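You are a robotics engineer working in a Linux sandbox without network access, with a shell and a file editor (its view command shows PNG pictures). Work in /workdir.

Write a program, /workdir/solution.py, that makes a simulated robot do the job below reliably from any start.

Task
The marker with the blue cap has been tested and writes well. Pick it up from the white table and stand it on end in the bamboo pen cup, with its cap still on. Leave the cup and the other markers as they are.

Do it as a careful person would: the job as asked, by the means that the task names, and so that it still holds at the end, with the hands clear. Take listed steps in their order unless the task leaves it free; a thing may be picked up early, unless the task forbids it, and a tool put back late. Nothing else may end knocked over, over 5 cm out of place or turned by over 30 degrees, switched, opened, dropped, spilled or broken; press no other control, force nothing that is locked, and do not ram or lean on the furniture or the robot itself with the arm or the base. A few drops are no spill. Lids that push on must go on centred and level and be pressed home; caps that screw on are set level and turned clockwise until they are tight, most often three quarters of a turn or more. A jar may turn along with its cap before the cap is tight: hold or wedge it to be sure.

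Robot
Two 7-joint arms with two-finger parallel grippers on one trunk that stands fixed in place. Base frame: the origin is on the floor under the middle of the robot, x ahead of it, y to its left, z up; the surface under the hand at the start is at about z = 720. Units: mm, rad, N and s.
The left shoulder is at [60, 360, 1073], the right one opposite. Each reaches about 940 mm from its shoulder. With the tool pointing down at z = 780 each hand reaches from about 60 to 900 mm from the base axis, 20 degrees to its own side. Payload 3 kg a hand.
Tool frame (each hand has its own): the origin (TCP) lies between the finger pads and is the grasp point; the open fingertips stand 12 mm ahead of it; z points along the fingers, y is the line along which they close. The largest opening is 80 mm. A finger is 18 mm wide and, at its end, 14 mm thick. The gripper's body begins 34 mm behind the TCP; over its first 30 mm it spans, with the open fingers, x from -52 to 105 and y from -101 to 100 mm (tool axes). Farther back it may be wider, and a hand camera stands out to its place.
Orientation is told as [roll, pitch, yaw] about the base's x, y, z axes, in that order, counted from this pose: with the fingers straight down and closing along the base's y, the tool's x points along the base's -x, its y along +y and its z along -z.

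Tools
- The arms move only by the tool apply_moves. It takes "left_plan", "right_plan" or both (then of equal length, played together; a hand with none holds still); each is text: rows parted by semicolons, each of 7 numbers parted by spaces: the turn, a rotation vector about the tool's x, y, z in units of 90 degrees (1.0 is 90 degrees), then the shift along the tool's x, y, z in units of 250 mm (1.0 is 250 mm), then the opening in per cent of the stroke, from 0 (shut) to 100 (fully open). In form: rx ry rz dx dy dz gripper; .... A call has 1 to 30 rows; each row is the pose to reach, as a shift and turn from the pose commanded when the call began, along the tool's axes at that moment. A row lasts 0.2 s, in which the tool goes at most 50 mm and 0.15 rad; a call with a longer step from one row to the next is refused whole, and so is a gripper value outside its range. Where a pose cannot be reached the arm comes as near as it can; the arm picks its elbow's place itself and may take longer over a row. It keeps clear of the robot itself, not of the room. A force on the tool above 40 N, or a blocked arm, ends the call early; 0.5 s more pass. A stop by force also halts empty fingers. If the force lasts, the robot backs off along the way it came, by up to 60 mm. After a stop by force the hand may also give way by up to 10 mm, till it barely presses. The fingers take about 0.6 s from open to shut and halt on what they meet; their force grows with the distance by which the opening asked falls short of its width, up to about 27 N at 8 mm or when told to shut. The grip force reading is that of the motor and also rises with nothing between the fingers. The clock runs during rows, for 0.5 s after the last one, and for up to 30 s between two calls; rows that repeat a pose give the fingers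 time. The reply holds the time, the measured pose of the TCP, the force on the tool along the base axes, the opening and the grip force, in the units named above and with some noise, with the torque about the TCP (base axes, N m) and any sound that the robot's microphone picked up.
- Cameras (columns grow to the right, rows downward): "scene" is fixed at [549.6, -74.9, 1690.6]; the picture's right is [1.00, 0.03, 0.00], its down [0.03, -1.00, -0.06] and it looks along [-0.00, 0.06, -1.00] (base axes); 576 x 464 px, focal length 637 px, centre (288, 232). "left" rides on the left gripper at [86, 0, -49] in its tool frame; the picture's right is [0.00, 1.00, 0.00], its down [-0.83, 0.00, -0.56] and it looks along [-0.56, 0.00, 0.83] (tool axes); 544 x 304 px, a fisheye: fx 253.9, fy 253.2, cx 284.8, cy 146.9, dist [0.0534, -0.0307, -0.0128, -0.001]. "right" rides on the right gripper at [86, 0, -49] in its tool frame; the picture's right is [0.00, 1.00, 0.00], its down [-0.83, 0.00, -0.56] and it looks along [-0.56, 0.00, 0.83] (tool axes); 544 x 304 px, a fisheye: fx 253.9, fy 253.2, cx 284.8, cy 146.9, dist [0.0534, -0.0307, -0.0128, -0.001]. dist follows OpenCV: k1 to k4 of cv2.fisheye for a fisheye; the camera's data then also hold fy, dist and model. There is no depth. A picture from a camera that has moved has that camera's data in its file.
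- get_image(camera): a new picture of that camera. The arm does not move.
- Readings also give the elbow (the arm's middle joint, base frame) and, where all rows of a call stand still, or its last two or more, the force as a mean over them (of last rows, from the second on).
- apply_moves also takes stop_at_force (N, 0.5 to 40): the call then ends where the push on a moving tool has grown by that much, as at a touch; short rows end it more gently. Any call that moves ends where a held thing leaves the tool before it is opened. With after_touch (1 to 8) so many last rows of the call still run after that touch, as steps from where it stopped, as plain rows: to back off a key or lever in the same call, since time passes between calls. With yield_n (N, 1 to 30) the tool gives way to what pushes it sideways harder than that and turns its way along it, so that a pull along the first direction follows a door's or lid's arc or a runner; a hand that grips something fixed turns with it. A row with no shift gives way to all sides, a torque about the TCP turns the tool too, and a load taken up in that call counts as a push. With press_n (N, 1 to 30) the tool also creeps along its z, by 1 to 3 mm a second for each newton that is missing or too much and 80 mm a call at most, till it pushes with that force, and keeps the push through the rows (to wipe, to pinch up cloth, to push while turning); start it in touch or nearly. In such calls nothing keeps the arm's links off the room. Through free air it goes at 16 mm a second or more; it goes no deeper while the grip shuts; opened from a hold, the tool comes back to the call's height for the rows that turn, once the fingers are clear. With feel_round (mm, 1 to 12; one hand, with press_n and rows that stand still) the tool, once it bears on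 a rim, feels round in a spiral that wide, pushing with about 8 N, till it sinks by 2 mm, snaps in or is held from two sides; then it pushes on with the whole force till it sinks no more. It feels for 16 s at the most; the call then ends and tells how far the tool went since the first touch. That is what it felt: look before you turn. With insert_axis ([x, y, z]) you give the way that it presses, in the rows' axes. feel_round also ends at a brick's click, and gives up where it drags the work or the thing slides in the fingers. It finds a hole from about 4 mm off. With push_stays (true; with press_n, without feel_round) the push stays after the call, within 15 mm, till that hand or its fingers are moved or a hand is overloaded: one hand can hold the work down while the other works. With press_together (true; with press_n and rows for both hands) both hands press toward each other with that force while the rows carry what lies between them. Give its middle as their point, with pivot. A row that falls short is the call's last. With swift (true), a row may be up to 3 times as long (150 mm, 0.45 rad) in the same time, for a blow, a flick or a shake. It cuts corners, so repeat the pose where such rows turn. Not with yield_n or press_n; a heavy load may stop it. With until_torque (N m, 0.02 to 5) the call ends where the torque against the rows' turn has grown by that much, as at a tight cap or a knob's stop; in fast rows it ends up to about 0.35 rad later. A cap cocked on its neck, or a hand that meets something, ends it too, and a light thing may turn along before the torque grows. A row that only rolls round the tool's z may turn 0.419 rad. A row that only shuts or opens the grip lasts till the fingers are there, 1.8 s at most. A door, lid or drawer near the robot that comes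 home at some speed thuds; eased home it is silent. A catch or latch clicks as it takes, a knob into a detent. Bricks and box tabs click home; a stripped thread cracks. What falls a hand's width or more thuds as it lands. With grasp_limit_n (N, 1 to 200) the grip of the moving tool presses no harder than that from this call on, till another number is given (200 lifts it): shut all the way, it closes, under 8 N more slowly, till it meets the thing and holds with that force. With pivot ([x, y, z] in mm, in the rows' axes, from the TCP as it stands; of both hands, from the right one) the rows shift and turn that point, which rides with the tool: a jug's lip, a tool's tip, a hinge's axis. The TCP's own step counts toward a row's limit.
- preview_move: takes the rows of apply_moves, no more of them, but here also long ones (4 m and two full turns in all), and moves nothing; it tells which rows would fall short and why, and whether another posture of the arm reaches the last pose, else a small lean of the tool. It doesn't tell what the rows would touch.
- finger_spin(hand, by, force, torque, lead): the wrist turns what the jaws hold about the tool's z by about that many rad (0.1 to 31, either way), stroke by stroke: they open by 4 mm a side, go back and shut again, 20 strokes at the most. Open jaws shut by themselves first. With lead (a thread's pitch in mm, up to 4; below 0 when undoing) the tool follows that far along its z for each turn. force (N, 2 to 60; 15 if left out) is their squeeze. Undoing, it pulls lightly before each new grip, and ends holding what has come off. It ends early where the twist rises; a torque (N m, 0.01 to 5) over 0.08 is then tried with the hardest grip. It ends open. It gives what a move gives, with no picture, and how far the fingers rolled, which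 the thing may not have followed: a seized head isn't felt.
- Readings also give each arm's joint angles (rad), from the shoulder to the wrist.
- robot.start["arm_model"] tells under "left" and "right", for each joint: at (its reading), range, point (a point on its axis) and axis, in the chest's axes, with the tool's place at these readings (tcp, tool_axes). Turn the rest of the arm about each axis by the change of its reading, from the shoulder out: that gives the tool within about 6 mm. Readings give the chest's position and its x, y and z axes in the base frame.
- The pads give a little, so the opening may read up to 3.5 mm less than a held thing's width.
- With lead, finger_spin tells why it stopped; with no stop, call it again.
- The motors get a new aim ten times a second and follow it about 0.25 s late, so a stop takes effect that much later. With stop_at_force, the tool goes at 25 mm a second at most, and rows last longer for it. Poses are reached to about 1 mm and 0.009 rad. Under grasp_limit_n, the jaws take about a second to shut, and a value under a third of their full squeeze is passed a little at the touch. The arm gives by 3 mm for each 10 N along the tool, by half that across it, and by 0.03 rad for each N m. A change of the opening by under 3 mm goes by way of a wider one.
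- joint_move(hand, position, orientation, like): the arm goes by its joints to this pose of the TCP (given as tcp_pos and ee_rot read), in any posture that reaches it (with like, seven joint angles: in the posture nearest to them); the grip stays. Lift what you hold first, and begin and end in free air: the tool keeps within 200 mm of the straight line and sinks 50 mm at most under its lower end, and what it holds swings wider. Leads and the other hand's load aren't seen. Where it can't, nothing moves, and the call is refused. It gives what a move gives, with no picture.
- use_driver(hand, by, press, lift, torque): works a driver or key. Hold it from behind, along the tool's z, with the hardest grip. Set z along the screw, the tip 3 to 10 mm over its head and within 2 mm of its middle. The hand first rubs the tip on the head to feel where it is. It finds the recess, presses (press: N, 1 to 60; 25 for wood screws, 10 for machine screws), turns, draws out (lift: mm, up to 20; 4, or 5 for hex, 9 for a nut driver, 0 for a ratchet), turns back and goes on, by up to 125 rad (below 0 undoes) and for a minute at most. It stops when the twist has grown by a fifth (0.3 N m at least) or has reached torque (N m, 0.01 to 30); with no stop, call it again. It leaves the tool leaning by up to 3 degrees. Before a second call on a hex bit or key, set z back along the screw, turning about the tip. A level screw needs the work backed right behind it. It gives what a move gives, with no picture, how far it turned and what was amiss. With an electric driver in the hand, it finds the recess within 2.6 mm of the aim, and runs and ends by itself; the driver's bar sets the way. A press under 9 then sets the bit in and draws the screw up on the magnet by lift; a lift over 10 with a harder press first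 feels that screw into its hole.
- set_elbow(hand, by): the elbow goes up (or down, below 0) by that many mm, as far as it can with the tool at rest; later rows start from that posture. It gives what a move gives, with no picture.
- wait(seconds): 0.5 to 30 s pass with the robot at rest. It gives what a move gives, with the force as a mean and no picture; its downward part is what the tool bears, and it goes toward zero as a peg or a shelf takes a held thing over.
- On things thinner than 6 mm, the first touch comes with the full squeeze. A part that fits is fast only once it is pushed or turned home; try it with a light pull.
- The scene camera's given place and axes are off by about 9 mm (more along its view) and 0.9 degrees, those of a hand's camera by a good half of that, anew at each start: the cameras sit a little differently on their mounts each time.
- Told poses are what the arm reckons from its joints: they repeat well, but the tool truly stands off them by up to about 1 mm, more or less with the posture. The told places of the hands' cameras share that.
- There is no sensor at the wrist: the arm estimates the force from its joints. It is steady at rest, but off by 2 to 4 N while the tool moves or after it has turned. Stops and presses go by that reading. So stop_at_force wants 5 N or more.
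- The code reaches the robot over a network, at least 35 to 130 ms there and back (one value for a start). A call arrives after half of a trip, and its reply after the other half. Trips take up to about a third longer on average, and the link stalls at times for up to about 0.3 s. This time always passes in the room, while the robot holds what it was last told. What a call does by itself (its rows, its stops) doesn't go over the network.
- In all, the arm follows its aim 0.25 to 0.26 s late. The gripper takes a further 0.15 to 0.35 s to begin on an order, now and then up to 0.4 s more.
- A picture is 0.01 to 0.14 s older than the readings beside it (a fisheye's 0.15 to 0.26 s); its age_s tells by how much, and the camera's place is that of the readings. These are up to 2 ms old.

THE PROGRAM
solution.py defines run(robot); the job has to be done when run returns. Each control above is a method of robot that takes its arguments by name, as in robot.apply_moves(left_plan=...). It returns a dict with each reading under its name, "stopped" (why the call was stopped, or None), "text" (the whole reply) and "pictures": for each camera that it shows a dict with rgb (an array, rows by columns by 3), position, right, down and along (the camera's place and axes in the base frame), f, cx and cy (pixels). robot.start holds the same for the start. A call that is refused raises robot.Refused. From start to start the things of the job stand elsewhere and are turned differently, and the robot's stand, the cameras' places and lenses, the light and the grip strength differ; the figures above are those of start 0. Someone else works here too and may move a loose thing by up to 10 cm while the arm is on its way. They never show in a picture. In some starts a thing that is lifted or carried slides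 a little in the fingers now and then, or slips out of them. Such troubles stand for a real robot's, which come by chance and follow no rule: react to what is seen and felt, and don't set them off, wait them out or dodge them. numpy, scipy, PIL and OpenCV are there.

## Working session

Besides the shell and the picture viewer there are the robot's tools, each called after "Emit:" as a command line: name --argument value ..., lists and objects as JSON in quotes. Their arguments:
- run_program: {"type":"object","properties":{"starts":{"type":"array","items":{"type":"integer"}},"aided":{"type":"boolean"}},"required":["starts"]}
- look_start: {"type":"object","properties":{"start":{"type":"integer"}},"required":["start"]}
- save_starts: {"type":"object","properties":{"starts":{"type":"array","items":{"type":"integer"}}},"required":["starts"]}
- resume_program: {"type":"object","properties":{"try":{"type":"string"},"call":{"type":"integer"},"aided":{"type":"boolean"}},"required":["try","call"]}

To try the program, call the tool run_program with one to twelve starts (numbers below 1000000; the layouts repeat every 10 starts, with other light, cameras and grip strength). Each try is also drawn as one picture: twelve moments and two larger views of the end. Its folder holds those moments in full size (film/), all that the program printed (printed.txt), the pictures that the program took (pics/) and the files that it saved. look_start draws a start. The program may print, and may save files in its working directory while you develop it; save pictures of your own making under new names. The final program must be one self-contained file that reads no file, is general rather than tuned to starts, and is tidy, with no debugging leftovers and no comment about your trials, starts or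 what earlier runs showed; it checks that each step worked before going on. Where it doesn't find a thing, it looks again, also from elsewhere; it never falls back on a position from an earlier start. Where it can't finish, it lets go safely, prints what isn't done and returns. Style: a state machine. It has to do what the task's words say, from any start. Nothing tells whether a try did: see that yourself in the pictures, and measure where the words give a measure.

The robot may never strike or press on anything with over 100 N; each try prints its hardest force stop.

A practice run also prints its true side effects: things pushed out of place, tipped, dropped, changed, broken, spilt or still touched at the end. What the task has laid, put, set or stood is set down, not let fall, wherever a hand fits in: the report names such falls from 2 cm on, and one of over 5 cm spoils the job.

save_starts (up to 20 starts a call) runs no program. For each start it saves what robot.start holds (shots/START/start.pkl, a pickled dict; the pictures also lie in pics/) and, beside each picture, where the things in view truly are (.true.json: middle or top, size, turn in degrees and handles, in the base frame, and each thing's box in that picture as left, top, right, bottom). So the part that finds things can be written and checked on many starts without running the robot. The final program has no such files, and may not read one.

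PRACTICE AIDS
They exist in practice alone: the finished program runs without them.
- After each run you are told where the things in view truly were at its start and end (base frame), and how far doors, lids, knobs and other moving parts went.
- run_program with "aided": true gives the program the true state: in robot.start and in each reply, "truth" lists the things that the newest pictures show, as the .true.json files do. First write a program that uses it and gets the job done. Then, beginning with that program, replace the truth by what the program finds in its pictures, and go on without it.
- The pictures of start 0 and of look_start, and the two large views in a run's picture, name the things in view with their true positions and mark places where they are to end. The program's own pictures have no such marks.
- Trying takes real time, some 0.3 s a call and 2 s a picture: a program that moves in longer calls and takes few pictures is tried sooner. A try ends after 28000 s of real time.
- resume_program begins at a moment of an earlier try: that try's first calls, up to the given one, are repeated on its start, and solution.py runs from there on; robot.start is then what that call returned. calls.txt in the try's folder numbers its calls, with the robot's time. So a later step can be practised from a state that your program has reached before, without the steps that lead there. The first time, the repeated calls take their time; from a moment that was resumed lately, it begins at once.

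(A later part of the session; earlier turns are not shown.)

View /workdir/runs/007_start24/film.png

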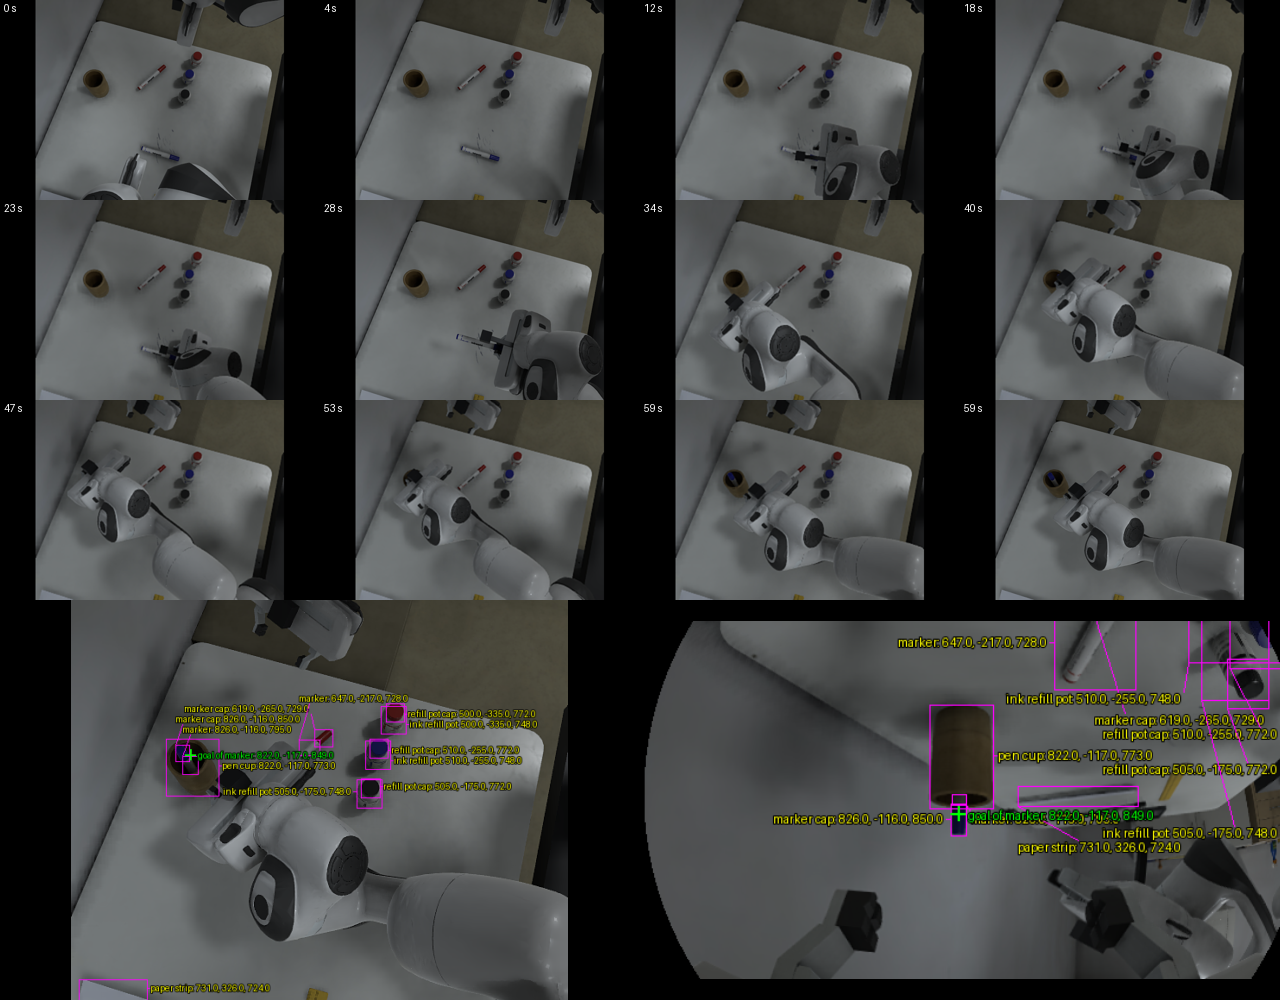

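Emit:
run_program --starts '[100,101,102,103,104,105,106,107,108,109,1234,5677]'

```text
start 100: the program ran to its end; ended at 62 s after 53 calls; force stops 0; side effects: none; picture: runs/008_start100/film.png
truly, at the start (base frame, mm): marker middle [534.0, 0.0, 728.0], turned -90.0 degrees; pen cup middle [735.0, -34.0, 773.0], turned 11.0 degrees; refill pot cap middle [505.0, -225.0, 772.0], turned -2.0 degrees; refill pot cap middle [510.0, -305.0, 772.0], turned -16.0 degrees; ink refill pot middle [505.0, -225.0, 748.0], turned -2.0 degrees; ink refill pot middle [510.0, -305.0, 748.0], turned -16.0 degrees; refill pot cap middle [500.0, -385.0, 772.0], turned -32.0 degrees; marker middle [647.0, -267.0, 728.0], turned -30.0 degrees; ink refill pot middle [500.0, -385.0, 748.0], turned -32.0 degrees; marker cap middle [619.0, -315.0, 729.0], turned -30.0 degrees; marker cap middle [479.0, 0.0, 729.0], turned -90.0 degrees; paper strip middle [731.0, 276.0, 724.0], its own corners [[582.0, 322.0, 720.0], [583.0, 229.0, 738.0], [880.0, 232.0, 733.0], [879.0, 326.0, 720.0]], 100% lying open; ruler middle [488.0, 290.0, 721.0], turned -88.0 degrees; marker cap middle [556.0, 438.0, 729.0], turned -70.0 degrees; marker middle [608.0, 457.0, 728.0], turned -70.0 degrees
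truly, at the end (base frame, mm): marker middle [732.0, -37.0, 795.0], turned 116.0 degrees; pen cup middle [735.0, -34.0, 773.0], turned 11.0 degrees; marker cap middle [732.0, -37.0, 850.0], turned 116.0 degrees; refill pot cap middle [505.0, -225.0, 772.0], turned -2.0 degrees; ink refill pot middle [505.0, -225.0, 748.0], turned -2.0 degrees; marker middle [647.0, -267.0, 728.0], turned -30.0 degrees; paper strip middle [731.0, 276.0, 724.0], its own corners [[582.0, 322.0, 720.0], [583.0, 229.0, 738.0], [880.0, 232.0, 733.0], [879.0, 326.0, 720.0]], 100% lying open; ruler middle [488.0, 290.0, 721.0], turned -88.0 degrees; refill pot cap middle [510.0, -305.0, 772.0], turned -16.0 degrees; marker cap middle [619.0, -315.0, 729.0], turned -30.0 degrees; ink refill pot middle [510.0, -305.0, 748.0], turned -16.0 degrees; marker cap middle [556.0, 438.0, 729.0], turned -70.0 degrees; refill pot cap middle [500.0, -385.0, 772.0], turned -32.0 degrees; marker middle [608.0, 457.0, 728.0], turned -70.0 degrees; marker cap middle [649.0, 500.0, 729.0], turned -90.0 degrees; marker middle [704.0, 500.0, 728.0], turned -90.0 degrees
The blue marker stands in the pen cup.

start 101: the program ran to its end; ended at 57 s after 49 calls; force stops 0; side effects: none; picture: runs/008_start101/film.png
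truly, at the start (base frame, mm): marker middle [534.0, 50.0, 728.0], turned -90.0 degrees; pen cup middle [716.0, 171.0, 773.0], turned -113.0 degrees; refill pot cap middle [505.0, -175.0, 772.0], turned -2.0 degrees; ruler middle [488.0, 340.0, 721.0], turned -88.0 degrees; marker cap middle [556.0, 489.0, 729.0], turned -70.0 degrees; ink refill pot middle [505.0, -175.0, 748.0], turned -2.0 degrees; refill pot cap middle [510.0, -255.0, 772.0], turned -16.0 degrees; marker cap middle [479.0, 50.0, 729.0], turned -90.0 degrees; marker middle [608.0, 508.0, 728.0], turned -70.0 degrees; paper strip middle [731.0, 326.0, 724.0], its own corners [[582.0, 372.0, 720.0], [583.0, 279.0, 738.0], [880.0, 282.0, 733.0], [879.0, 376.0, 720.0]], 100% lying open; ink refill pot middle [510.0, -255.0, 748.0], turned -16.0 degrees; marker cap middle [649.0, 550.0, 729.0], turned -90.0 degrees; refill pot cap middle [500.0, -335.0, 772.0], turned -32.0 degrees
truly, at the end (base frame, mm): marker middle [715.0, 173.0, 795.0], turned 61.0 degrees; pen cup middle [716.0, 171.0, 773.0], turned -113.0 degrees; marker cap middle [715.0, 173.0, 850.0], turned 61.0 degrees; paper strip middle [731.0, 326.0, 724.0], its own corners [[582.0, 372.0, 720.0], [583.0, 279.0, 738.0], [880.0, 282.0, 733.0], [879.0, 376.0, 720.0]], 100% lying open; ruler middle [488.0, 340.0, 721.0], turned -88.0 degrees; marker middle [647.0, -217.0, 728.0], turned -30.0 degrees; marker cap middle [619.0, -265.0, 729.0], turned -30.0 degrees; marker cap middle [556.0, 489.0, 729.0], turned -70.0 degrees; marker middle [608.0, 508.0, 728.0], turned -70.0 degrees; refill pot cap middle [500.0, -335.0, 772.0], turned -32.0 degrees; ink refill pot middle [500.0, -335.0, 748.0], turned -32.0 degrees; marker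 middle [704.0, 550.0, 728.0], turned -90.0 degrees; edge clip middle [936.0, 408.0, 711.0], turned -90.0 degrees
The blue marker stands in the pen cup.

start 102: the program ran to its end; ended at 58 s after 49 calls; force stops 0; side effects: none; picture: runs/008_start102/film.png
truly, at the start (base frame, mm): marker middle [534.0, -50.0, 728.0], turned -90.0 degrees; pen cup middle [717.0, -104.0, 773.0], turned 22.0 degrees; refill pot cap middle [510.0, -355.0, 772.0], turned -16.0 degrees; refill pot cap middle [505.0, -275.0, 772.0], turned -2.0 degrees; refill pot cap middle [500.0, -435.0, 772.0], turned -32.0 degrees; ink refill pot middle [510.0, -355.0, 748.0], turned -16.0 degrees; ink refill pot middle [505.0, -275.0, 748.0], turned -2.0 degrees; ink refill pot middle [500.0, -435.0, 748.0], turned -32.0 degrees; marker cap middle [619.0, -365.0, 729.0], turned -30.0 degrees; marker middle [647.0, -317.0, 728.0], turned -30.0 degrees; paper strip middle [731.0, 226.0, 724.0], its own corners [[582.0, 272.0, 720.0], [583.0, 179.0, 738.0], [880.0, 182.0, 733.0], [879.0, 276.0, 720.0]], 100% lying open; ruler middle [488.0, 240.0, 721.0], turned -88.0 degrees; marker cap middle [556.0, 388.0, 729.0], turned -70.0 degrees; marker middle [608.0, 407.0, 728.0], turned -70.0 degrees; marker cap middle [479.0, -50.0, 729.0], turned -90.0 degrees; marker cap middle [649.0, 450.0, 729.0], turned -90.0 degrees
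truly, at the end (base frame, mm): marker middle [721.0, -108.0, 795.0], turned 114.0 degrees; pen cup middle [717.0, -104.0, 773.0], turned 22.0 degrees; marker cap middle [721.0, -108.0, 850.0], turned 114.0 degrees; refill pot cap middle [505.0, -275.0, 772.0], turned -2.0 degrees; ink refill pot middle [505.0, -275.0, 748.0], turned -2.0 degrees; marker middle [647.0, -317.0, 728.0], turned -30.0 degrees; refill pot cap middle [510.0, -355.0, 772.0], turned -16.0 degrees; marker cap middle [619.0, -365.0, 729.0], turned -30.0 degrees; paper strip middle [731.0, 226.0, 724.0], its own corners [[582.0, 272.0, 720.0], [583.0, 179.0, 738.0], [880.0, 182.0, 733.0], [879.0, 276.0, 720.0]], 100% lying open; ink refill pot middle [510.0, -355.0, 748.0], turned -16.0 degrees; ruler middle [488.0, 240.0, 721.0], turned -88.0 degrees; refill pot cap middle [500.0, -435.0, 772.0], turned -32.0 degrees; marker cap middle [556.0, 388.0, 729.0], turned -70.0 degrees; marker middle [608.0, 407.0, 728.0], turned -70.0 degrees; marker cap middle [649.0, 450.0, 729.0], turned -90.0 degrees; marker middle [704.0, 450.0, 728.0], turned -90.0 degrees
The blue marker stands in the pen cup.

start 103: the program ran to its end; ended at 59 s after 48 calls; force stops 0; side effects: none; picture: runs/008_start103/film.png
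truly, at the start (base frame, mm): marker middle [534.0, -50.0, 728.0], turned -90.0 degrees; pen cup middle [752.0, 41.0, 773.0], turned -124.0 degrees; refill pot cap middle [505.0, -275.0, 772.0], turned -2.0 degrees; ruler middle [488.0, 240.0, 721.0], turned -88.0 degrees; refill pot cap middle [510.0, -355.0, 772.0], turned -16.0 degrees; ink refill pot middle [505.0, -275.0, 748.0], turned -2.0 degrees; ink refill pot middle [510.0, -355.0, 748.0], turned -16.0 degrees; marker cap middle [556.0, 388.0, 729.0], turned -70.0 degrees; refill pot cap middle [500.0, -435.0, 772.0], turned -32.0 degrees; marker middle [647.0, -317.0, 728.0], turned -30.0 degrees; marker cap middle [619.0, -365.0, 729.0], turned -30.0 degrees; marker middle [608.0, 407.0, 728.0], turned -70.0 degrees; ink refill pot middle [500.0, -435.0, 748.0], turned -32.0 degrees; paper strip middle [731.0, 226.0, 724.0], its own corners [[582.0, 272.0, 720.0], [583.0, 179.0, 738.0], [880.0, 182.0, 733.0], [879.0, 276.0, 720.0]], 100% lying open; marker cap middle [479.0, -50.0, 729.0], turned -90.0 degrees
truly, at the end (base frame, mm): marker middle [753.0, 44.0, 795.0], turned 64.0 degrees; pen cup middle [752.0, 41.0, 773.0], turned -124.0 degrees; marker cap middle [753.0, 44.0, 850.0], turned 64.0 degrees; refill pot cap middle [505.0, -275.0, 772.0], turned -2.0 degrees; paper strip middle [731.0, 226.0, 724.0], its own corners [[582.0, 272.0, 720.0], [583.0, 179.0, 738.0], [880.0, 182.0, 733.0], [879.0, 276.0, 720.0]], 100% lying open; ink refill pot middle [505.0, -275.0, 748.0], turned -2.0 degrees; marker middle [647.0, -317.0, 728.0], turned -30.0 degrees; ruler middle [488.0, 240.0, 721.0], turned -88.0 degrees; refill pot cap middle [510.0, -355.0, 772.0], turned -16.0 degrees;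 marker cap middle [619.0, -365.0, 729.0], turned -30.0 degrees; ink refill pot middle [510.0, -355.0, 748.0], turned -16.0 degrees; marker cap middle [556.0, 388.0, 729.0], turned -70.0 degrees; marker middle [608.0, 407.0, 728.0], turned -70.0 degrees; marker middle [704.0, 450.0, 728.0], turned -90.0 degrees; edge clip middle [936.0, 308.0, 711.0], turned -90.0 degrees
The blue marker stands in the pen cup.

start 104: the program ran to its end; ended at 58 s after 55 calls; force stops 0; side effects: none; picture: runs/008_start104/film.png
truly, at the start (base frame, mm): marker middle [534.0, 50.0, 728.0], turned -90.0 degrees; pen cup middle [822.0, -117.0, 773.0], turned -20.0 degrees; refill pot cap middle [510.0, -255.0, 772.0], turned -16.0 degrees; refill pot cap middle [500.0, -335.0, 772.0], turned -32.0 degrees; marker cap middle [619.0, -265.0, 729.0], turned -30.0 degrees; refill pot cap middle [505.0, -175.0, 772.0], turned -2.0 degrees; ink refill pot middle [510.0, -255.0, 748.0], turned -16.0 degrees; ink refill pot middle [500.0, -335.0, 748.0], turned -32.0 degrees; marker middle [647.0, -217.0, 728.0], turned -30.0 degrees; ink refill pot middle [505.0, -175.0, 748.0], turned -2.0 degrees; paper strip middle [731.0, 326.0, 724.0], its own corners [[582.0, 372.0, 720.0], [583.0, 279.0, 738.0], [880.0, 282.0, 733.0], [879.0, 376.0, 720.0]], 100% lying open; ruler middle [488.0, 340.0, 721.0], turned -88.0 degrees
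truly, at the end (base frame, mm): marker middle [821.0, -119.0, 795.0], turned 63.0 degrees; pen cup middle [822.0, -117.0, 773.0], turned -20.0 degrees; marker cap middle [821.0, -119.0, 850.0], turned 63.0 degrees; marker cap middle [619.0, -265.0, 729.0], turned -30.0 degrees; marker middle [647.0, -217.0, 728.0], turned -30.0 degrees; refill pot cap middle [510.0, -255.0, 772.0], turned -16.0 degrees; refill pot cap middle [500.0, -335.0, 772.0], turned -32.0 degrees; refill pot cap middle [505.0, -175.0, 772.0], turned -2.0 degrees; ink refill pot middle [510.0, -255.0, 748.0], turned -16.0 degrees; ink refill pot middle [500.0, -335.0, 748.0], turned -32.0 degrees; ink refill pot middle [505.0, -175.0, 748.0], turned -2.0 degrees; paper strip middle [731.0, 326.0, 724.0], its own corners [[582.0, 372.0, 720.0], [583.0, 279.0, 738.0], [880.0, 282.0, 733.0], [879.0, 376.0, 720.0]], 100% lying open
The blue marker stands in the pen cup.

start 105: the program ran to its end; ended at 15 s after 195 calls; force stops 0; side effects: none; picture: runs/008_start105/film.png
truly, at the start (base frame, mm): marker middle [534.0, 0.0, 728.0], turned -90.0 degrees; pen cup middle [893.0, -9.0, 773.0], turned -101.0 degrees; refill pot cap middle [510.0, -305.0, 772.0], turned -16.0 degrees; refill pot cap middle [505.0, -225.0, 772.0], turned -2.0 degrees; refill pot cap middle [500.0, -385.0, 772.0], turned -32.0 degrees; ink refill pot middle [510.0, -305.0, 748.0], turned -16.0 degrees; ink refill pot middle [505.0, -225.0, 748.0], turned -2.0 degrees; ink refill pot middle [500.0, -385.0, 748.0], turned -32.0 degrees; marker cap middle [619.0, -315.0, 729.0], turned -30.0 degrees; marker middle [647.0, -267.0, 728.0], turned -30.0 degrees; ruler middle [488.0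, 290.0, 721.0], turned -88.0 degrees
truly, at the end (base frame, mm): marker middle [534.0, 0.0, 728.0], turned -90.0 degrees; pen cup middle [893.0, -9.0, 773.0], turned -101.0 degrees; refill pot cap middle [510.0, -305.0, 772.0], turned -16.0 degrees; refill pot cap middle [500.0, -385.0, 772.0], turned -32.0 degrees; refill pot cap middle [505.0, -225.0, 772.0], turned -2.0 degrees; ink refill pot middle [510.0, -305.0, 748.0], turned -16.0 degrees; ink refill pot middle [500.0, -385.0, 748.0], turned -32.0 degrees; ink refill pot middle [505.0, -225.0, 748.0], turned -2.0 degrees; ruler middle [488.0, 290.0, 721.0], turned -88.0 degrees; marker cap middle [556.0, 438.0, 729.0], turned -70.0 degrees; marker cap middle [619.0, -315.0, 729.0], turned -30.0 degrees; marker middle [608.0, 457.0, 728.0], turned -70.0 degrees; marker middle [647.0, -267.0, 728.0], turned -30.0 degrees; marker cap middle [541.0, 568.0, 732.0], turned 2.0 degrees; marker cap middle [649.0, 500.0, 729.0], turned -90.0 degrees
Not done: the blue marker does not stand in the pen cup; no way was found from the marker to the cup

start 106: the program ran to its end; ended at 58 s after 55 calls; force stops 0; side effects: none; picture: runs/008_start106/film.png
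truly, at the start (base frame, mm): marker middle [584.0, 50.0, 728.0], turned -90.0 degrees; pen cup middle [817.0, -26.0, 773.0], turned -111.0 degrees; refill pot cap middle [555.0, -175.0, 772.0], turned -2.0 degrees; refill pot cap middle [560.0, -255.0, 772.0], turned -16.0 degrees; refill pot cap middle [550.0, -335.0, 772.0], turned -32.0 degrees; ink refill pot middle [555.0, -175.0, 748.0], turned -2.0 degrees; ink refill pot middle [560.0, -255.0, 748.0], turned -16.0 degrees; ink refill pot middle [550.0, -335.0, 748.0], turned -32.0 degrees; marker cap middle [669.0, -265.0, 729.0], turned -30.0 degrees; marker middle [697.0, -217.0, 728.0], turned -30.0 degrees; marker cap middle [529.0, 50.0, 729.0], turned -90.0 degrees; ruler middle [538.0, 340.0, 721.0], turned -88.0 degrees
truly, at the end (base frame, mm): marker middle [820.0, -26.0, 795.0], turned 116.0 degrees; pen cup middle [817.0, -26.0, 773.0], turned -111.0 degrees; marker cap middle [820.0, -26.0, 850.0], turned 116.0 degrees; marker middle [697.0, -217.0, 728.0], turned -30.0 degrees; refill pot cap middle [555.0, -175.0, 772.0], turned -2.0 degrees; ink refill pot middle [555.0, -175.0, 748.0], turned -2.0 degrees; paper strip middle [781.0, 326.0, 724.0], its own corners [[632.0, 372.0, 720.0], [633.0, 279.0, 738.0], [930.0, 282.0, 733.0], [929.0, 376.0, 720.0]], 100% lying open; marker cap middle [669.0, -265.0, 729.0], turned -30.0 degrees; refill pot cap middle [560.0, -255.0, 772.0], turned -16.0 degrees; ink refill pot middle [560.0, -255.0, 748.0], turned -16.0 degrees; refill pot cap middle [550.0, -335.0, 772.0], turned -32.0 degrees; ink refill pot middle [550.0, -335.0, 748.0], turned -32.0 degrees; marker middle [658.0, 507.0, 728.0], turned -70.0 degrees; edge clip middle [986.0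, 408.0, 711.0], turned -90.0 degrees; marker cap middle [699.0, 550.0, 729.0], turned -90.0 degrees; marker middle [754.0, 550.0, 728.0], turned -90.0 degrees
The blue marker stands in the pen cup.

start 107: the program ran to its end; ended at 57 s after 50 calls; force stops 0; side effects: none; picture: runs/008_start107/film.png
truly, at the start (base frame, mm): marker middle [534.0, 50.0, 728.0], turned -90.0 degrees; pen cup middle [706.0, 142.0, 773.0], turned -13.0 degrees; refill pot cap middle [505.0, -175.0, 772.0], turned -2.0 degrees; refill pot cap middle [510.0, -255.0, 772.0], turned -16.0 degrees; ink refill pot middle [505.0, -175.0, 748.0], turned -2.0 degrees; marker middle [647.0, -217.0, 728.0], turned -30.0 degrees; ink refill pot middle [510.0, -255.0, 748.0], turned -16.0 degrees; marker cap middle [619.0, -265.0, 729.0], turned -30.0 degrees; refill pot cap middle [500.0, -335.0, 772.0], turned -32.0 degrees; ink refill pot middle [500.0, -335.0, 748.0], turned -32.0 degrees; marker cap middle [479.0, 50.0, 729.0], turned -90.0 degrees; ruler middle [488.0, 340.0, 721.0], turned -88.0 degrees
truly, at the end (base frame, mm): marker middle [708.0, 141.0, 795.0], turned 75.0 degrees; pen cup middle [706.0, 142.0, 773.0], turned -13.0 degrees; marker cap middle [708.0, 141.0, 850.0], turned 75.0 degrees; ink refill pot middle [505.0, -175.0, 748.0], turned -2.0 degrees; marker middle [647.0, -217.0, 728.0], turned -30.0 degrees; refill pot cap middle [510.0, -255.0, 772.0], turned -16.0 degrees; paper strip middle [731.0, 326.0, 724.0], its own corners [[582.0, 372.0, 720.0], [583.0, 279.0, 738.0], [880.0, 282.0, 733.0], [879.0, 376.0, 720.0]], 100% lying open; ruler middle [488.0, 340.0, 721.0], turned -88.0 degrees; ink refill pot middle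 [510.0, -255.0, 748.0], turned -16.0 degrees; marker cap middle [619.0, -265.0, 729.0], turned -30.0 degrees; marker cap middle [556.0, 488.0, 729.0], turned -70.0 degrees; marker middle [608.0, 507.0, 728.0], turned -70.0 degrees; marker cap middle [649.0, 550.0, 729.0], turned -90.0 degrees; marker middle [704.0, 550.0, 728.0], turned -90.0 degrees
The blue marker stands in the pen cup.

start 108: the program ran to its end; ended at 59 s after 55 calls; force stops 0; side effects: none; picture: runs/008_start108/film.png
truly, at the start (base frame, mm): marker middle [584.0, -50.0, 728.0], turned -90.0 degrees; pen cup middle [747.0, -97.0, 773.0], turned 66.0 degrees; refill pot cap middle [560.0, -355.0, 772.0], turned -16.0 degrees; refill pot cap middle [555.0, -275.0, 772.0], turned -2.0 degrees; refill pot cap middle [550.0, -435.0, 772.0], turned -32.0 degrees; ink refill pot middle [560.0, -355.0, 748.0], turned -16.0 degrees; ink refill pot middle [555.0, -275.0, 748.0], turned -2.0 degrees; ruler middle [538.0, 240.0, 721.0], turned -88.0 degrees; ink refill pot middle [550.0, -435.0, 748.0], turned -32.0 degrees; marker cap middle [669.0, -365.0, 729.0], turned -30.0 degrees
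truly, at the end (base frame, mm): marker middle [746.0, -98.0, 795.0], turned 67.0 degrees; pen cup middle [747.0, -97.0, 773.0], turned 66.0 degrees; marker cap middle [746.0, -98.0, 850.0], turned 67.0 degrees; refill pot cap middle [555.0, -275.0, 772.0], turned -2.0 degrees; refill pot cap middle [560.0, -355.0, 772.0], turned -16.0 degrees; ink refill pot middle [555.0, -275.0, 748.0], turned -2.0 degrees; ink refill pot middle [560.0, -355.0, 748.0], turned -16.0 degrees; marker middle [697.0, -317.0, 728.0], turned -30.0 degrees; marker cap middle [669.0, -365.0, 729.0], turned -30.0 degrees; ink refill pot middle [550.0, -435.0, 748.0], turned -32.0 degrees; ruler middle [538.0, 240.0, 721.0], turned -88.0 degrees; paper strip middle [781.0, 226.0, 724.0], its own corners [[632.0, 272.0, 720.0], [633.0, 179.0, 738.0], [930.0, 182.0, 733.0], [929.0, 276.0, 720.0]], 100% lying open
The blue marker stands in the pen cup.

start 109: the program ran to its end; ended at 188 s after 163 calls; force stops 0; side effects: none; picture: runs/008_start109/film.png
truly, at the start (base frame, mm): marker middle [584.0, 0.0, 728.0], turned -90.0 degrees; pen cup middle [810.0, 56.0, 773.0], turned 59.0 degrees; refill pot cap middle [555.0, -225.0, 772.0], turned -2.0 degrees; refill pot cap middle [560.0, -305.0, 772.0], turned -16.0 degrees; ink refill pot middle [555.0, -225.0, 748.0], turned -2.0 degrees; ink refill pot middle [560.0, -305.0, 748.0], turned -16.0 degrees; refill pot cap middle [550.0, -385.0, 772.0], turned -32.0 degrees; ruler middle [538.0, 290.0, 721.0], turned -88.0 degrees; ink refill pot middle [550.0, -385.0, 748.0], turned -32.0 degrees; marker cap middle [529.0, 0.0, 729.0], turned -90.0 degrees; marker cap middle [669.0, -315.0, 729.0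], turned -30.0 degrees; marker middle [697.0, -267.0, 728.0], turned -30.0 degrees; marker cap middle [606.0, 438.0, 729.0], turned -70.0 degrees; marker middle [658.0, 457.0, 728.0], turned -70.0 degrees; paper strip middle [781.0, 276.0, 724.0], its own corners [[632.0, 322.0, 720.0], [633.0, 229.0, 738.0], [930.0, 232.0, 733.0], [929.0, 326.0, 720.0]], 100% lying open
truly, at the end (base frame, mm): marker middle [811.0, 56.0, 795.0], turned 105.0 degrees; pen cup middle [810.0, 56.0, 773.0], turned 59.0 degrees; marker cap middle [811.0, 56.0, 850.0], turned 105.0 degrees; paper strip middle [781.0, 276.0, 724.0], its own corners [[632.0, 322.0, 720.0], [633.0, 229.0, 738.0], [930.0, 232.0, 733.0], [929.0, 326.0, 720.0]], 100% lying open; ruler middle [538.0, 290.0, 721.0], turned -88.0 degrees; marker middle [658.0, 457.0, 728.0], turned -70.0 degrees; refill pot cap middle [555.0, -225.0, 772.0], turned -2.0 degrees; marker cap middle [699.0, 500.0, 729.0], turned -90.0 degrees; marker middle [754.0, 500.0, 728.0], turned -90.0 degrees; marker middle [697.0, -267.0, 728.0], turned -30.0 degrees; ink refill pot middle [555.0, -225.0, 748.0], turned -2.0 degrees; refill pot cap middle [560.0, -305.0, 772.0], turned -16.0 degrees; marker cap middle [669.0, -315.0, 729.0], turned -30.0 degrees; edge clip middle [986.0, 358.0, 711.0], turned -90.0 degrees; ink refill pot middle [560.0, -305.0, 748.0], turned -16.0 degrees; tray of untested markers middle [575.0, 620.0, 727.0], turned -90.0 degrees
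Setback: the marker has shifted too far in the fingers
Setback: the marker has shifted too far in the fingers
The blue marker stands in the pen cup.

start 1234: the program ran to its end; ended at 608 s after 464 calls; force stops 0; side effects: none; picture: runs/008_start1234/film.png
truly, at the start (base frame, mm): marker middle [534.0, 50.0, 728.0], turned -90.0 degrees; pen cup middle [822.0, -117.0, 773.0], turned -20.0 degrees; refill pot cap middle [510.0, -255.0, 772.0], turned -16.0 degrees; refill pot cap middle [500.0, -335.0, 772.0], turned -32.0 degrees; refill pot cap middle [505.0, -175.0, 772.0], turned -2.0 degrees; paper strip middle [731.0, 326.0, 724.0], its own corners [[582.0, 372.0, 720.0], [583.0, 279.0, 738.0], [880.0, 282.0, 733.0], [879.0, 376.0, 720.0]], 100% lying open; ink refill pot middle [510.0, -255.0, 748.0], turned -16.0 degrees; ink refill pot middle [500.0, -335.0, 748.0], turned -32.0 degrees; ink refill pot middle [505.0, -175.0, 748.0], turned -2.0 degrees; marker cap middle [619.0, -265.0, 729.0], turned -30.0 degrees; ruler middle [488.0, 340.0, 721.0], turned -88.0 degrees; marker middle [647.0, -217.0, 728.0], turned -30.0 degrees; marker cap middle [479.0, 50.0, 729.0], turned -90.0 degrees
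truly, at the end (base frame, mm): marker middle [538.0, 34.0, 728.0], turned -89.0 degrees; pen cup middle [822.0, -117.0, 773.0], turned -20.0 degrees; marker cap middle [483.0, 33.0, 729.0], turned -89.0 degrees; refill pot cap middle [505.0, -175.0, 772.0], turned -2.0 degrees; ink refill pot middle [505.0, -175.0, 748.0], turned -2.0 degrees; refill pot cap middle [510.0, -255.0, 772.0], turned -16.0 degrees; ink refill pot middle [510.0, -255.0, 748.0], turned -16.0 degrees; marker middle [647.0, -217.0, 728.0], turned -30.0 degrees; ruler middle [488.0, 340.0, 721.0], turned -88.0 degrees; marker cap middle [619.0, -265.0, 729.0], turned -30.0 degrees; refill pot cap middle [500.0, -335.0, 772.0], turned -32.0 degrees; ink refill pot middle [500.0, -335.0, 748.0], turned -32.0 degrees; marker cap middle [556.0, 489.0, 729.0], turned -70.0 degrees; paper strip middle [731.0, 326.0, 724.0], its own corners [[582.0, 372.0, 720.0], [583.0, 279.0, 738.0], [880.0, 282.0, 733.0], [879.0, 376.0, 720.0]], 100% lying open; marker middle [608.0, 508.0, 728.0], turned -70.0 degrees
Setback: the marker has shifted too far in the fingers
Setback: the marker has shifted too far in the fingers
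Setback: the marker has shifted too far in the fingers
Setback: the marker has shifted too far in the fingers
Setback: the marker has shifted too far in the fingers
Setback: the marker has shifted too far in the fingers
Setback: the marker has shifted too far in the fingers
Setback: the marker has shifted too far in the fingers
Setback: the marker has shifted too far in the fingers
Not done: the blue marker does not stand in the pen cup; the marker has shifted too far in the fingers

start 5677: the program ran to its end; ended at 57 s after 50 calls; force stops 0; side effects: none; picture: runs/008_start5677/film.png
truly, at the start (base frame, mm): marker middle [534.0, 50.0, 728.0], turned -90.0 degrees; pen cup middle [706.0, 142.0, 773.0], turned -13.0 degrees; refill pot cap middle [510.0, -255.0, 772.0], turned -16.0 degrees; refill pot cap middle [505.0, -175.0, 772.0], turned -2.0 degrees; refill pot cap middle [500.0, -335.0, 772.0], turned -32.0 degrees; marker middle [647.0, -217.0, 728.0], turned -30.0 degrees; marker cap middle [619.0, -265.0, 729.0], turned -30.0 degrees; ink refill pot middle [510.0, -255.0, 748.0], turned -16.0 degrees; ink refill pot middle [505.0, -175.0, 748.0], turned -2.0 degrees; ruler middle [488.0, 340.0, 721.0], turned -88.0 degrees; ink refill pot middle [500.0, -335.0, 748.0], turned -32.0 degrees; marker cap middle [556.0, 488.0, 729.0], turned -70.0 degrees; marker middle [608.0, 507.0, 728.0], turned -70.0 degrees; paper strip middle [731.0, 326.0, 724.0], its own corners [[582.0, 372.0, 720.0], [583.0, 279.0, 738.0], [880.0, 282.0, 733.0], [879.0, 376.0, 720.0]], 100% lying open; marker cap middle [649.0, 550.0, 729.0], turned -90.0 degrees
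truly, at the end (base frame, mm): marker middle [707.0, 139.0, 795.0], turned 65.0 degrees; pen cup middle [706.0, 142.0, 773.0], turned -13.0 degrees; marker cap middle [707.0, 139.0, 850.0], turned 65.0 degrees; refill pot cap middle [505.0, -175.0, 772.0], turned -2.0 degrees; ink refill pot middle [505.0, -175.0, 748.0], turned -2.0 degrees; marker middle [647.0, -217.0, 728.0], turned -30.0 degrees; refill pot cap middle [510.0, -255.0, 772.0], turned -16.0 degrees; ruler middle [488.0, 340.0, 721.0], turned -88.0 degrees; paper strip middle [731.0, 326.0, 724.0], its own corners [[582.0, 372.0, 720.0], [583.0, 279.0, 738.0], [880.0, 282.0, 733.0], [879.0, 376.0, 720.0]], 100% lying open; ink refill pot middle [510.0, -255.0, 748.0], turned -16.0 degrees; marker cap middle [619.0, -265.0, 729.0], turned -30.0 degrees; marker cap middle [556.0, 488.0, 729.0], turned -70.0 degrees; marker middle [608.0, 507.0, 728.0], turned -70.0 degrees; marker middle [704.0, 550.0, 728.0], turned -90.0 degrees
The blue marker stands in the pen cup.
```

```bash
cd /workdir; grep -v preview runs/008_start105/notes.txt | cut -c1-250; grep preview runs/008_start105/notes.txt | cut -c1-140 | sort | uniq -c | sort -rn | head -30
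```

```text
PARK | marker None cup None wall None grip None hold None facing None
    apply_moves left t 2.2 [439.6, 330.0, 1080.0] [0.079, -0.525, 0.0, 2.567, 0.0, 1.098, 0.077] F [1.0, 0.9, 2.5] open 80.1 0.1 
    apply_moves right t 4.4 [440.7, -329.9, 1079.9] [0.066, -0.522, 0.01, 2.566, 0.005, 1.096, 0.072] F [1.8, 2.4, -0.8] open 80.1 0.0 
SURVEY | marker None cup None wall None grip None hold None facing None
    picture scene 0
    picture left 1
    picture right 2
PLAN | marker (array([473.22,  -0.17]), 0.1) cup [917.37  -1.1 ] wall 955 grip None hold None facing None
GIVE_UP | marker (array([473.22,  -0.17]), 0.1) cup [917.37  -1.1 ] wall 955 grip None hold None facing None
>> Not done: the blue marker does not stand in the pen cup; no way was found from the marker to the cup
     17     preview right_plan right hand would fall short: row 22 (row 22: the arm is stretched; short by 12.0 mm and 0.0 rad; another postu
     10     preview right_plan right hand would fall short: row 11, 12, 22 (row 11: joint 7 at its end (1 is at the shoulder); short by 3.0 m
     10     preview left_plan left hand would fall short: row 22 (row 22: the arm is stretched; short by 17.0 mm and 0.0 rad; another postur
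      8     preview left_plan left hand would fall short: row 11, 12, 22 (row 11: joint 7 at its end (1 is at the shoulder); short by 3.0 mm
      6     preview right_plan right hand would fall short: row 22 (row 22: the arm is stretched; short by 68.0 mm and 0.0 rad; another postu
      6     preview left_plan left hand would fall short: row 22, 23 (row 22: the arm is stretched; short by 57.0 mm and 0.0 rad; another po
      6     preview left_plan left hand would fall short: row 22 (row 22: the arm is stretched; short by 19.0 mm and 0.0 rad; another postur
      5     preview right_plan right hand would fall short: row 22 (row 22: the arm is stretched; short by 23.0 mm and 0.0 rad; another postu
      5     preview right_plan right hand would fall short: row 11, 12, 13, 22 (row 11: joint 7 at its end (1 is at the shoulder); short by 4
      5     preview right_plan every row is in reach
      5     preview left_plan left hand would fall short: row 22, 23 (row 22: the arm is stretched; short by 46.0 mm and 0.0 rad; another po
      5     preview left_plan left hand would fall short: row 22 (row 22: the arm is stretched; short by 34.0 mm and 0.0 rad; another postur
      5     preview left_plan left hand would fall short: row 21, 22 (row 21: the arm is stretched; short by 10.0 mm and 0.0 rad; another po
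      5     preview left_plan left hand would fall short: row 20, 21, 22 (row 20: the arm is stretched; short by 8.0 mm and 0.0 rad; another
      5     preview left_plan every row is in reach
      4     preview right_plan right hand would fall short: row 22, 23 (row 22: the arm is stretched; short by 53.0 mm and 0.0 rad; another p
      4     preview right_plan right hand would fall short: row 22, 23 (row 22: the arm is stretched; short by 43.0 mm and 0.0 rad; another p
      4     preview right_plan right hand would fall short: row 22 (row 22: joint 2 at its end (1 is at the shoulder); short by 12.0 mm and 0
      4     preview right_plan right hand would fall short: row 20, 21, 22 (row 20: the arm is stretched; short by 6.0 mm and 0.0 rad; anothe
      4     preview left_plan left hand would fall short: row 22 (row 22: the arm is stretched; short by 23.0 mm and 0.0 rad; another postur
      3     preview right_plan right hand would fall short: row 22 (row 22: the arm is stretched; short by 31.0 mm and 0.0 rad; another postu
      3     preview right_plan right hand would fall short: row 22 (row 22: the arm is stretched; short by 30.0 mm and 0.0 rad; another postu
      3     preview right_plan right hand would fall short: row 11, 12, 22 (row 11: joint 7 at its end (1 is at the shoulder); short by 2.0 m
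      3     preview right_plan right hand would fall short: row 11, 12, 13, 20, 21, 22 (row 11: joint 7 at its end (1 is at the shoulder); sh
      3     preview left_plan left hand would fall short: row 11, 12, 22 (row 11: joint 7 at its end (1 is at the shoulder); short by 4.0 mm
      3     preview left_plan left hand would fall short: row 11, 12, 13, 21, 22 (row 11: joint 7 at its end (1 is at the shoulder); short b
      3     preview left_plan left hand would fall short: row 11, 12, 13, 20, 21, 22 (row 11: joint 7 at its end (1 is at the shoulder); sho
      2     preview right_plan right hand would fall short: row 22, 23 (row 22: the arm is stretched; short by 55.0 mm and 0.0 rad; another p
      2     preview right_plan right hand would fall short: row 20, 21, 22 (row 20: the arm is stretched; short by 7.0 mm and 0.0 rad; anothe
      2     preview right_plan right hand would fall short: row 11, 12, 22, 23 (row 11: joint 7 at its end (1 is at the shoulder); short by 3
```

```bash
cd /workdir && for s in 109 1234; do cat runs/008_start$s/trail.txt | cut -c1-400; echo; grep -n -E "^(ALIGN|STAGE|LAY|INSERT|>>)|picture" runs/008_start$s/notes.txt | sed -e 's/| marker.*cup/cup/' | cut -c1-200 | head -48; done
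```

```text
park survey plan approach approach grasp lift carry stage align lay_down park survey plan approach approach grasp lift carry stage align lay_down park survey plan approach approach grasp lift carry stage align align insert release verify finish

7:    picture scene 0
8:    picture left 1
9:    picture right 2
16:    picture left 3
21:    picture left 4
27:    picture left 5
31:    picture scene 6
32:    picture right 7
35:STAGE cup [808.22  56.12] wall 1013 grip (True, 33) hold (array([-4.34, -0.  ,  6.68]), np.float64(57.0), 119) facing -25
36:    picture left 8
39:    picture left 9
40:    picture right 10
43:ALIGN cup [808.34  55.97] wall 1013 grip (True, 33) hold (array([-4.34, -0.  ,  6.68]), np.float64(57.0), 119) facing -25
44:    picture right 11
47:>> Setback: the marker has shifted too far in the fingers
49:LAY_DOWN cup [808.34  55.97] wall 1013 grip (True, 33) hold (array([-0.98, -0.  ,  8.86]), np.float64(57.0), 119) facing -25
67:    picture scene 12
68:    picture left 13
69:    picture right 14
87:    picture left 15
92:    picture left 16
101:    picture scene 17
102:    picture right 18
105:STAGE cup [807.97  56.36] wall 1013 grip (False, 33) hold (array([-4.34, -0.  ,  6.68]), np.float64(57.0), 119) facing -25
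106:    picture left 19
109:    picture left 20
110:    picture right 21
113:ALIGN cup [808.28  55.67] wall 1013 grip (False, 33) hold (array([-4.34, -0.  ,  6.68]), np.float64(57.0), 119) facing -25
114:    picture right 22
117:>> Setback: the marker has shifted too far in the fingers
119:LAY_DOWN cup [808.28  55.67] wall 1013 grip (False, 33) hold (array([-4.34, -0.  ,  4.84]), np.float64(57.0), 119) facing -25
139:    picture scene 23
140:    picture left 24
141:    picture right 25
154:    picture right 26
159:    picture right 27
165:    picture right 28
169:    picture scene 29
170:    picture left 30
173:STAGE cup [809.56  50.33] wall 1013 grip (True, 33) hold (array([-4.34, -0.  ,  6.68]), np.float64(57.0), 119) facing 25
174:    picture right 31
177:    picture right 32
178:    picture left 33
181:ALIGN cup [809.6   54.66] wall 1013 grip (True, 33) hold (array([-4.34, -0.  ,  6.68]), np.float64(57.0), 119) facing 25
182:    picture left 34
186:ALIGN cup [809.6   54.66] wall 1013 grip (True, 33) hold (array([-0.97, -0.  ,  5.09]), np.float64(57.0), 119) facing 25
187:    picture left 35
189:INSERT cup [809.6   54.66] wall 1013 grip (True, 33) hold (array([-2.66, -0.  ,  5.84]), np.float64(57.0), 119) facing 25
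park survey plan approach approach grasp lift carry stage align lay_down park survey plan approach approach grasp lift carry stage align lay_down park survey plan approach approach grasp lift carry stage align lay_down park survey plan approach approach grasp lift carry stage align lay_down park survey plan approach approach grasp lift carry stage align lay_down park survey plan approach approach 

7:    picture scene 0
8:    picture left 1
9:    picture right 2
18:    picture right 3
23:    picture right 4
29:    picture right 5
33:    picture scene 6
34:    picture left 7
39:STAGE cup [ 815.92 -132.28] wall 923 grip (True, 33) hold (array([-4.34, -0.  ,  6.68]), np.float64(57.0), 119) facing 25
40:    picture right 8
43:    picture right 9
44:    picture left 10
47:ALIGN cup [ 818.58 -118.64] wall 923 grip (True, 33) hold (array([-4.34, -0.  ,  6.68]), np.float64(57.0), 119) facing 25
48:    picture left 11
51:>> Setback: the marker has shifted too far in the fingers
53:LAY_DOWN cup [ 818.58 -118.64] wall 923 grip (True, 33) hold (array([-2.93, -0.  , -1.45]), np.float64(57.0), 119) facing 25
71:    picture scene 12
72:    picture left 13
73:    picture right 14
82:    picture right 15
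87:    picture right 16
93:    picture right 17
97:    picture scene 18
98:    picture left 19
103:STAGE cup [ 816.2  -133.41] wall 923 grip (True, 33) hold (array([-4.34, -0.  ,  6.68]), np.float64(57.0), 119) facing 25
104:    picture right 20
107:    picture right 21
108:    picture left 22
111:ALIGN cup [ 818.67 -118.16] wall 923 grip (True, 33) hold (array([-4.34, -0.  ,  6.68]), np.float64(57.0), 119) facing 25
112:    picture left 23
115:>> Setback: the marker has shifted too far in the fingers
117:LAY_DOWN cup [ 818.67 -118.16] wall 923 grip (True, 33) hold (array([-3.68, -0.  , -0.13]), np.float64(57.0), 119) facing 25
135:    picture scene 24
136:    picture left 25
137:    picture right 26
146:    picture right 27
151:    picture right 28
157:    picture right 29
161:    picture scene 30
162:    picture left 31
167:STAGE cup [ 815.99 -132.73] wall 923 grip (True, 33) hold (array([-4.34, -0.  ,  6.68]), np.float64(57.0), 119) facing 25
168:    picture right 32
171:    picture right 33
172:    picture left 34
175:ALIGN cup [ 818.3  -119.12] wall 923 grip (True, 33) hold (array([-4.34, -0.  ,  6.68]), np.float64(57.0), 119) facing 25
176:    picture left 35
179:>> Setback: the marker has shifted too far in the fingers
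181:LAY_DOWN cup [ 818.3  -119.12] wall 923 grip (True, 33) hold (array([-4.55, -0.  , -0.63]), np.float64(57.0), 119) facing 25
```

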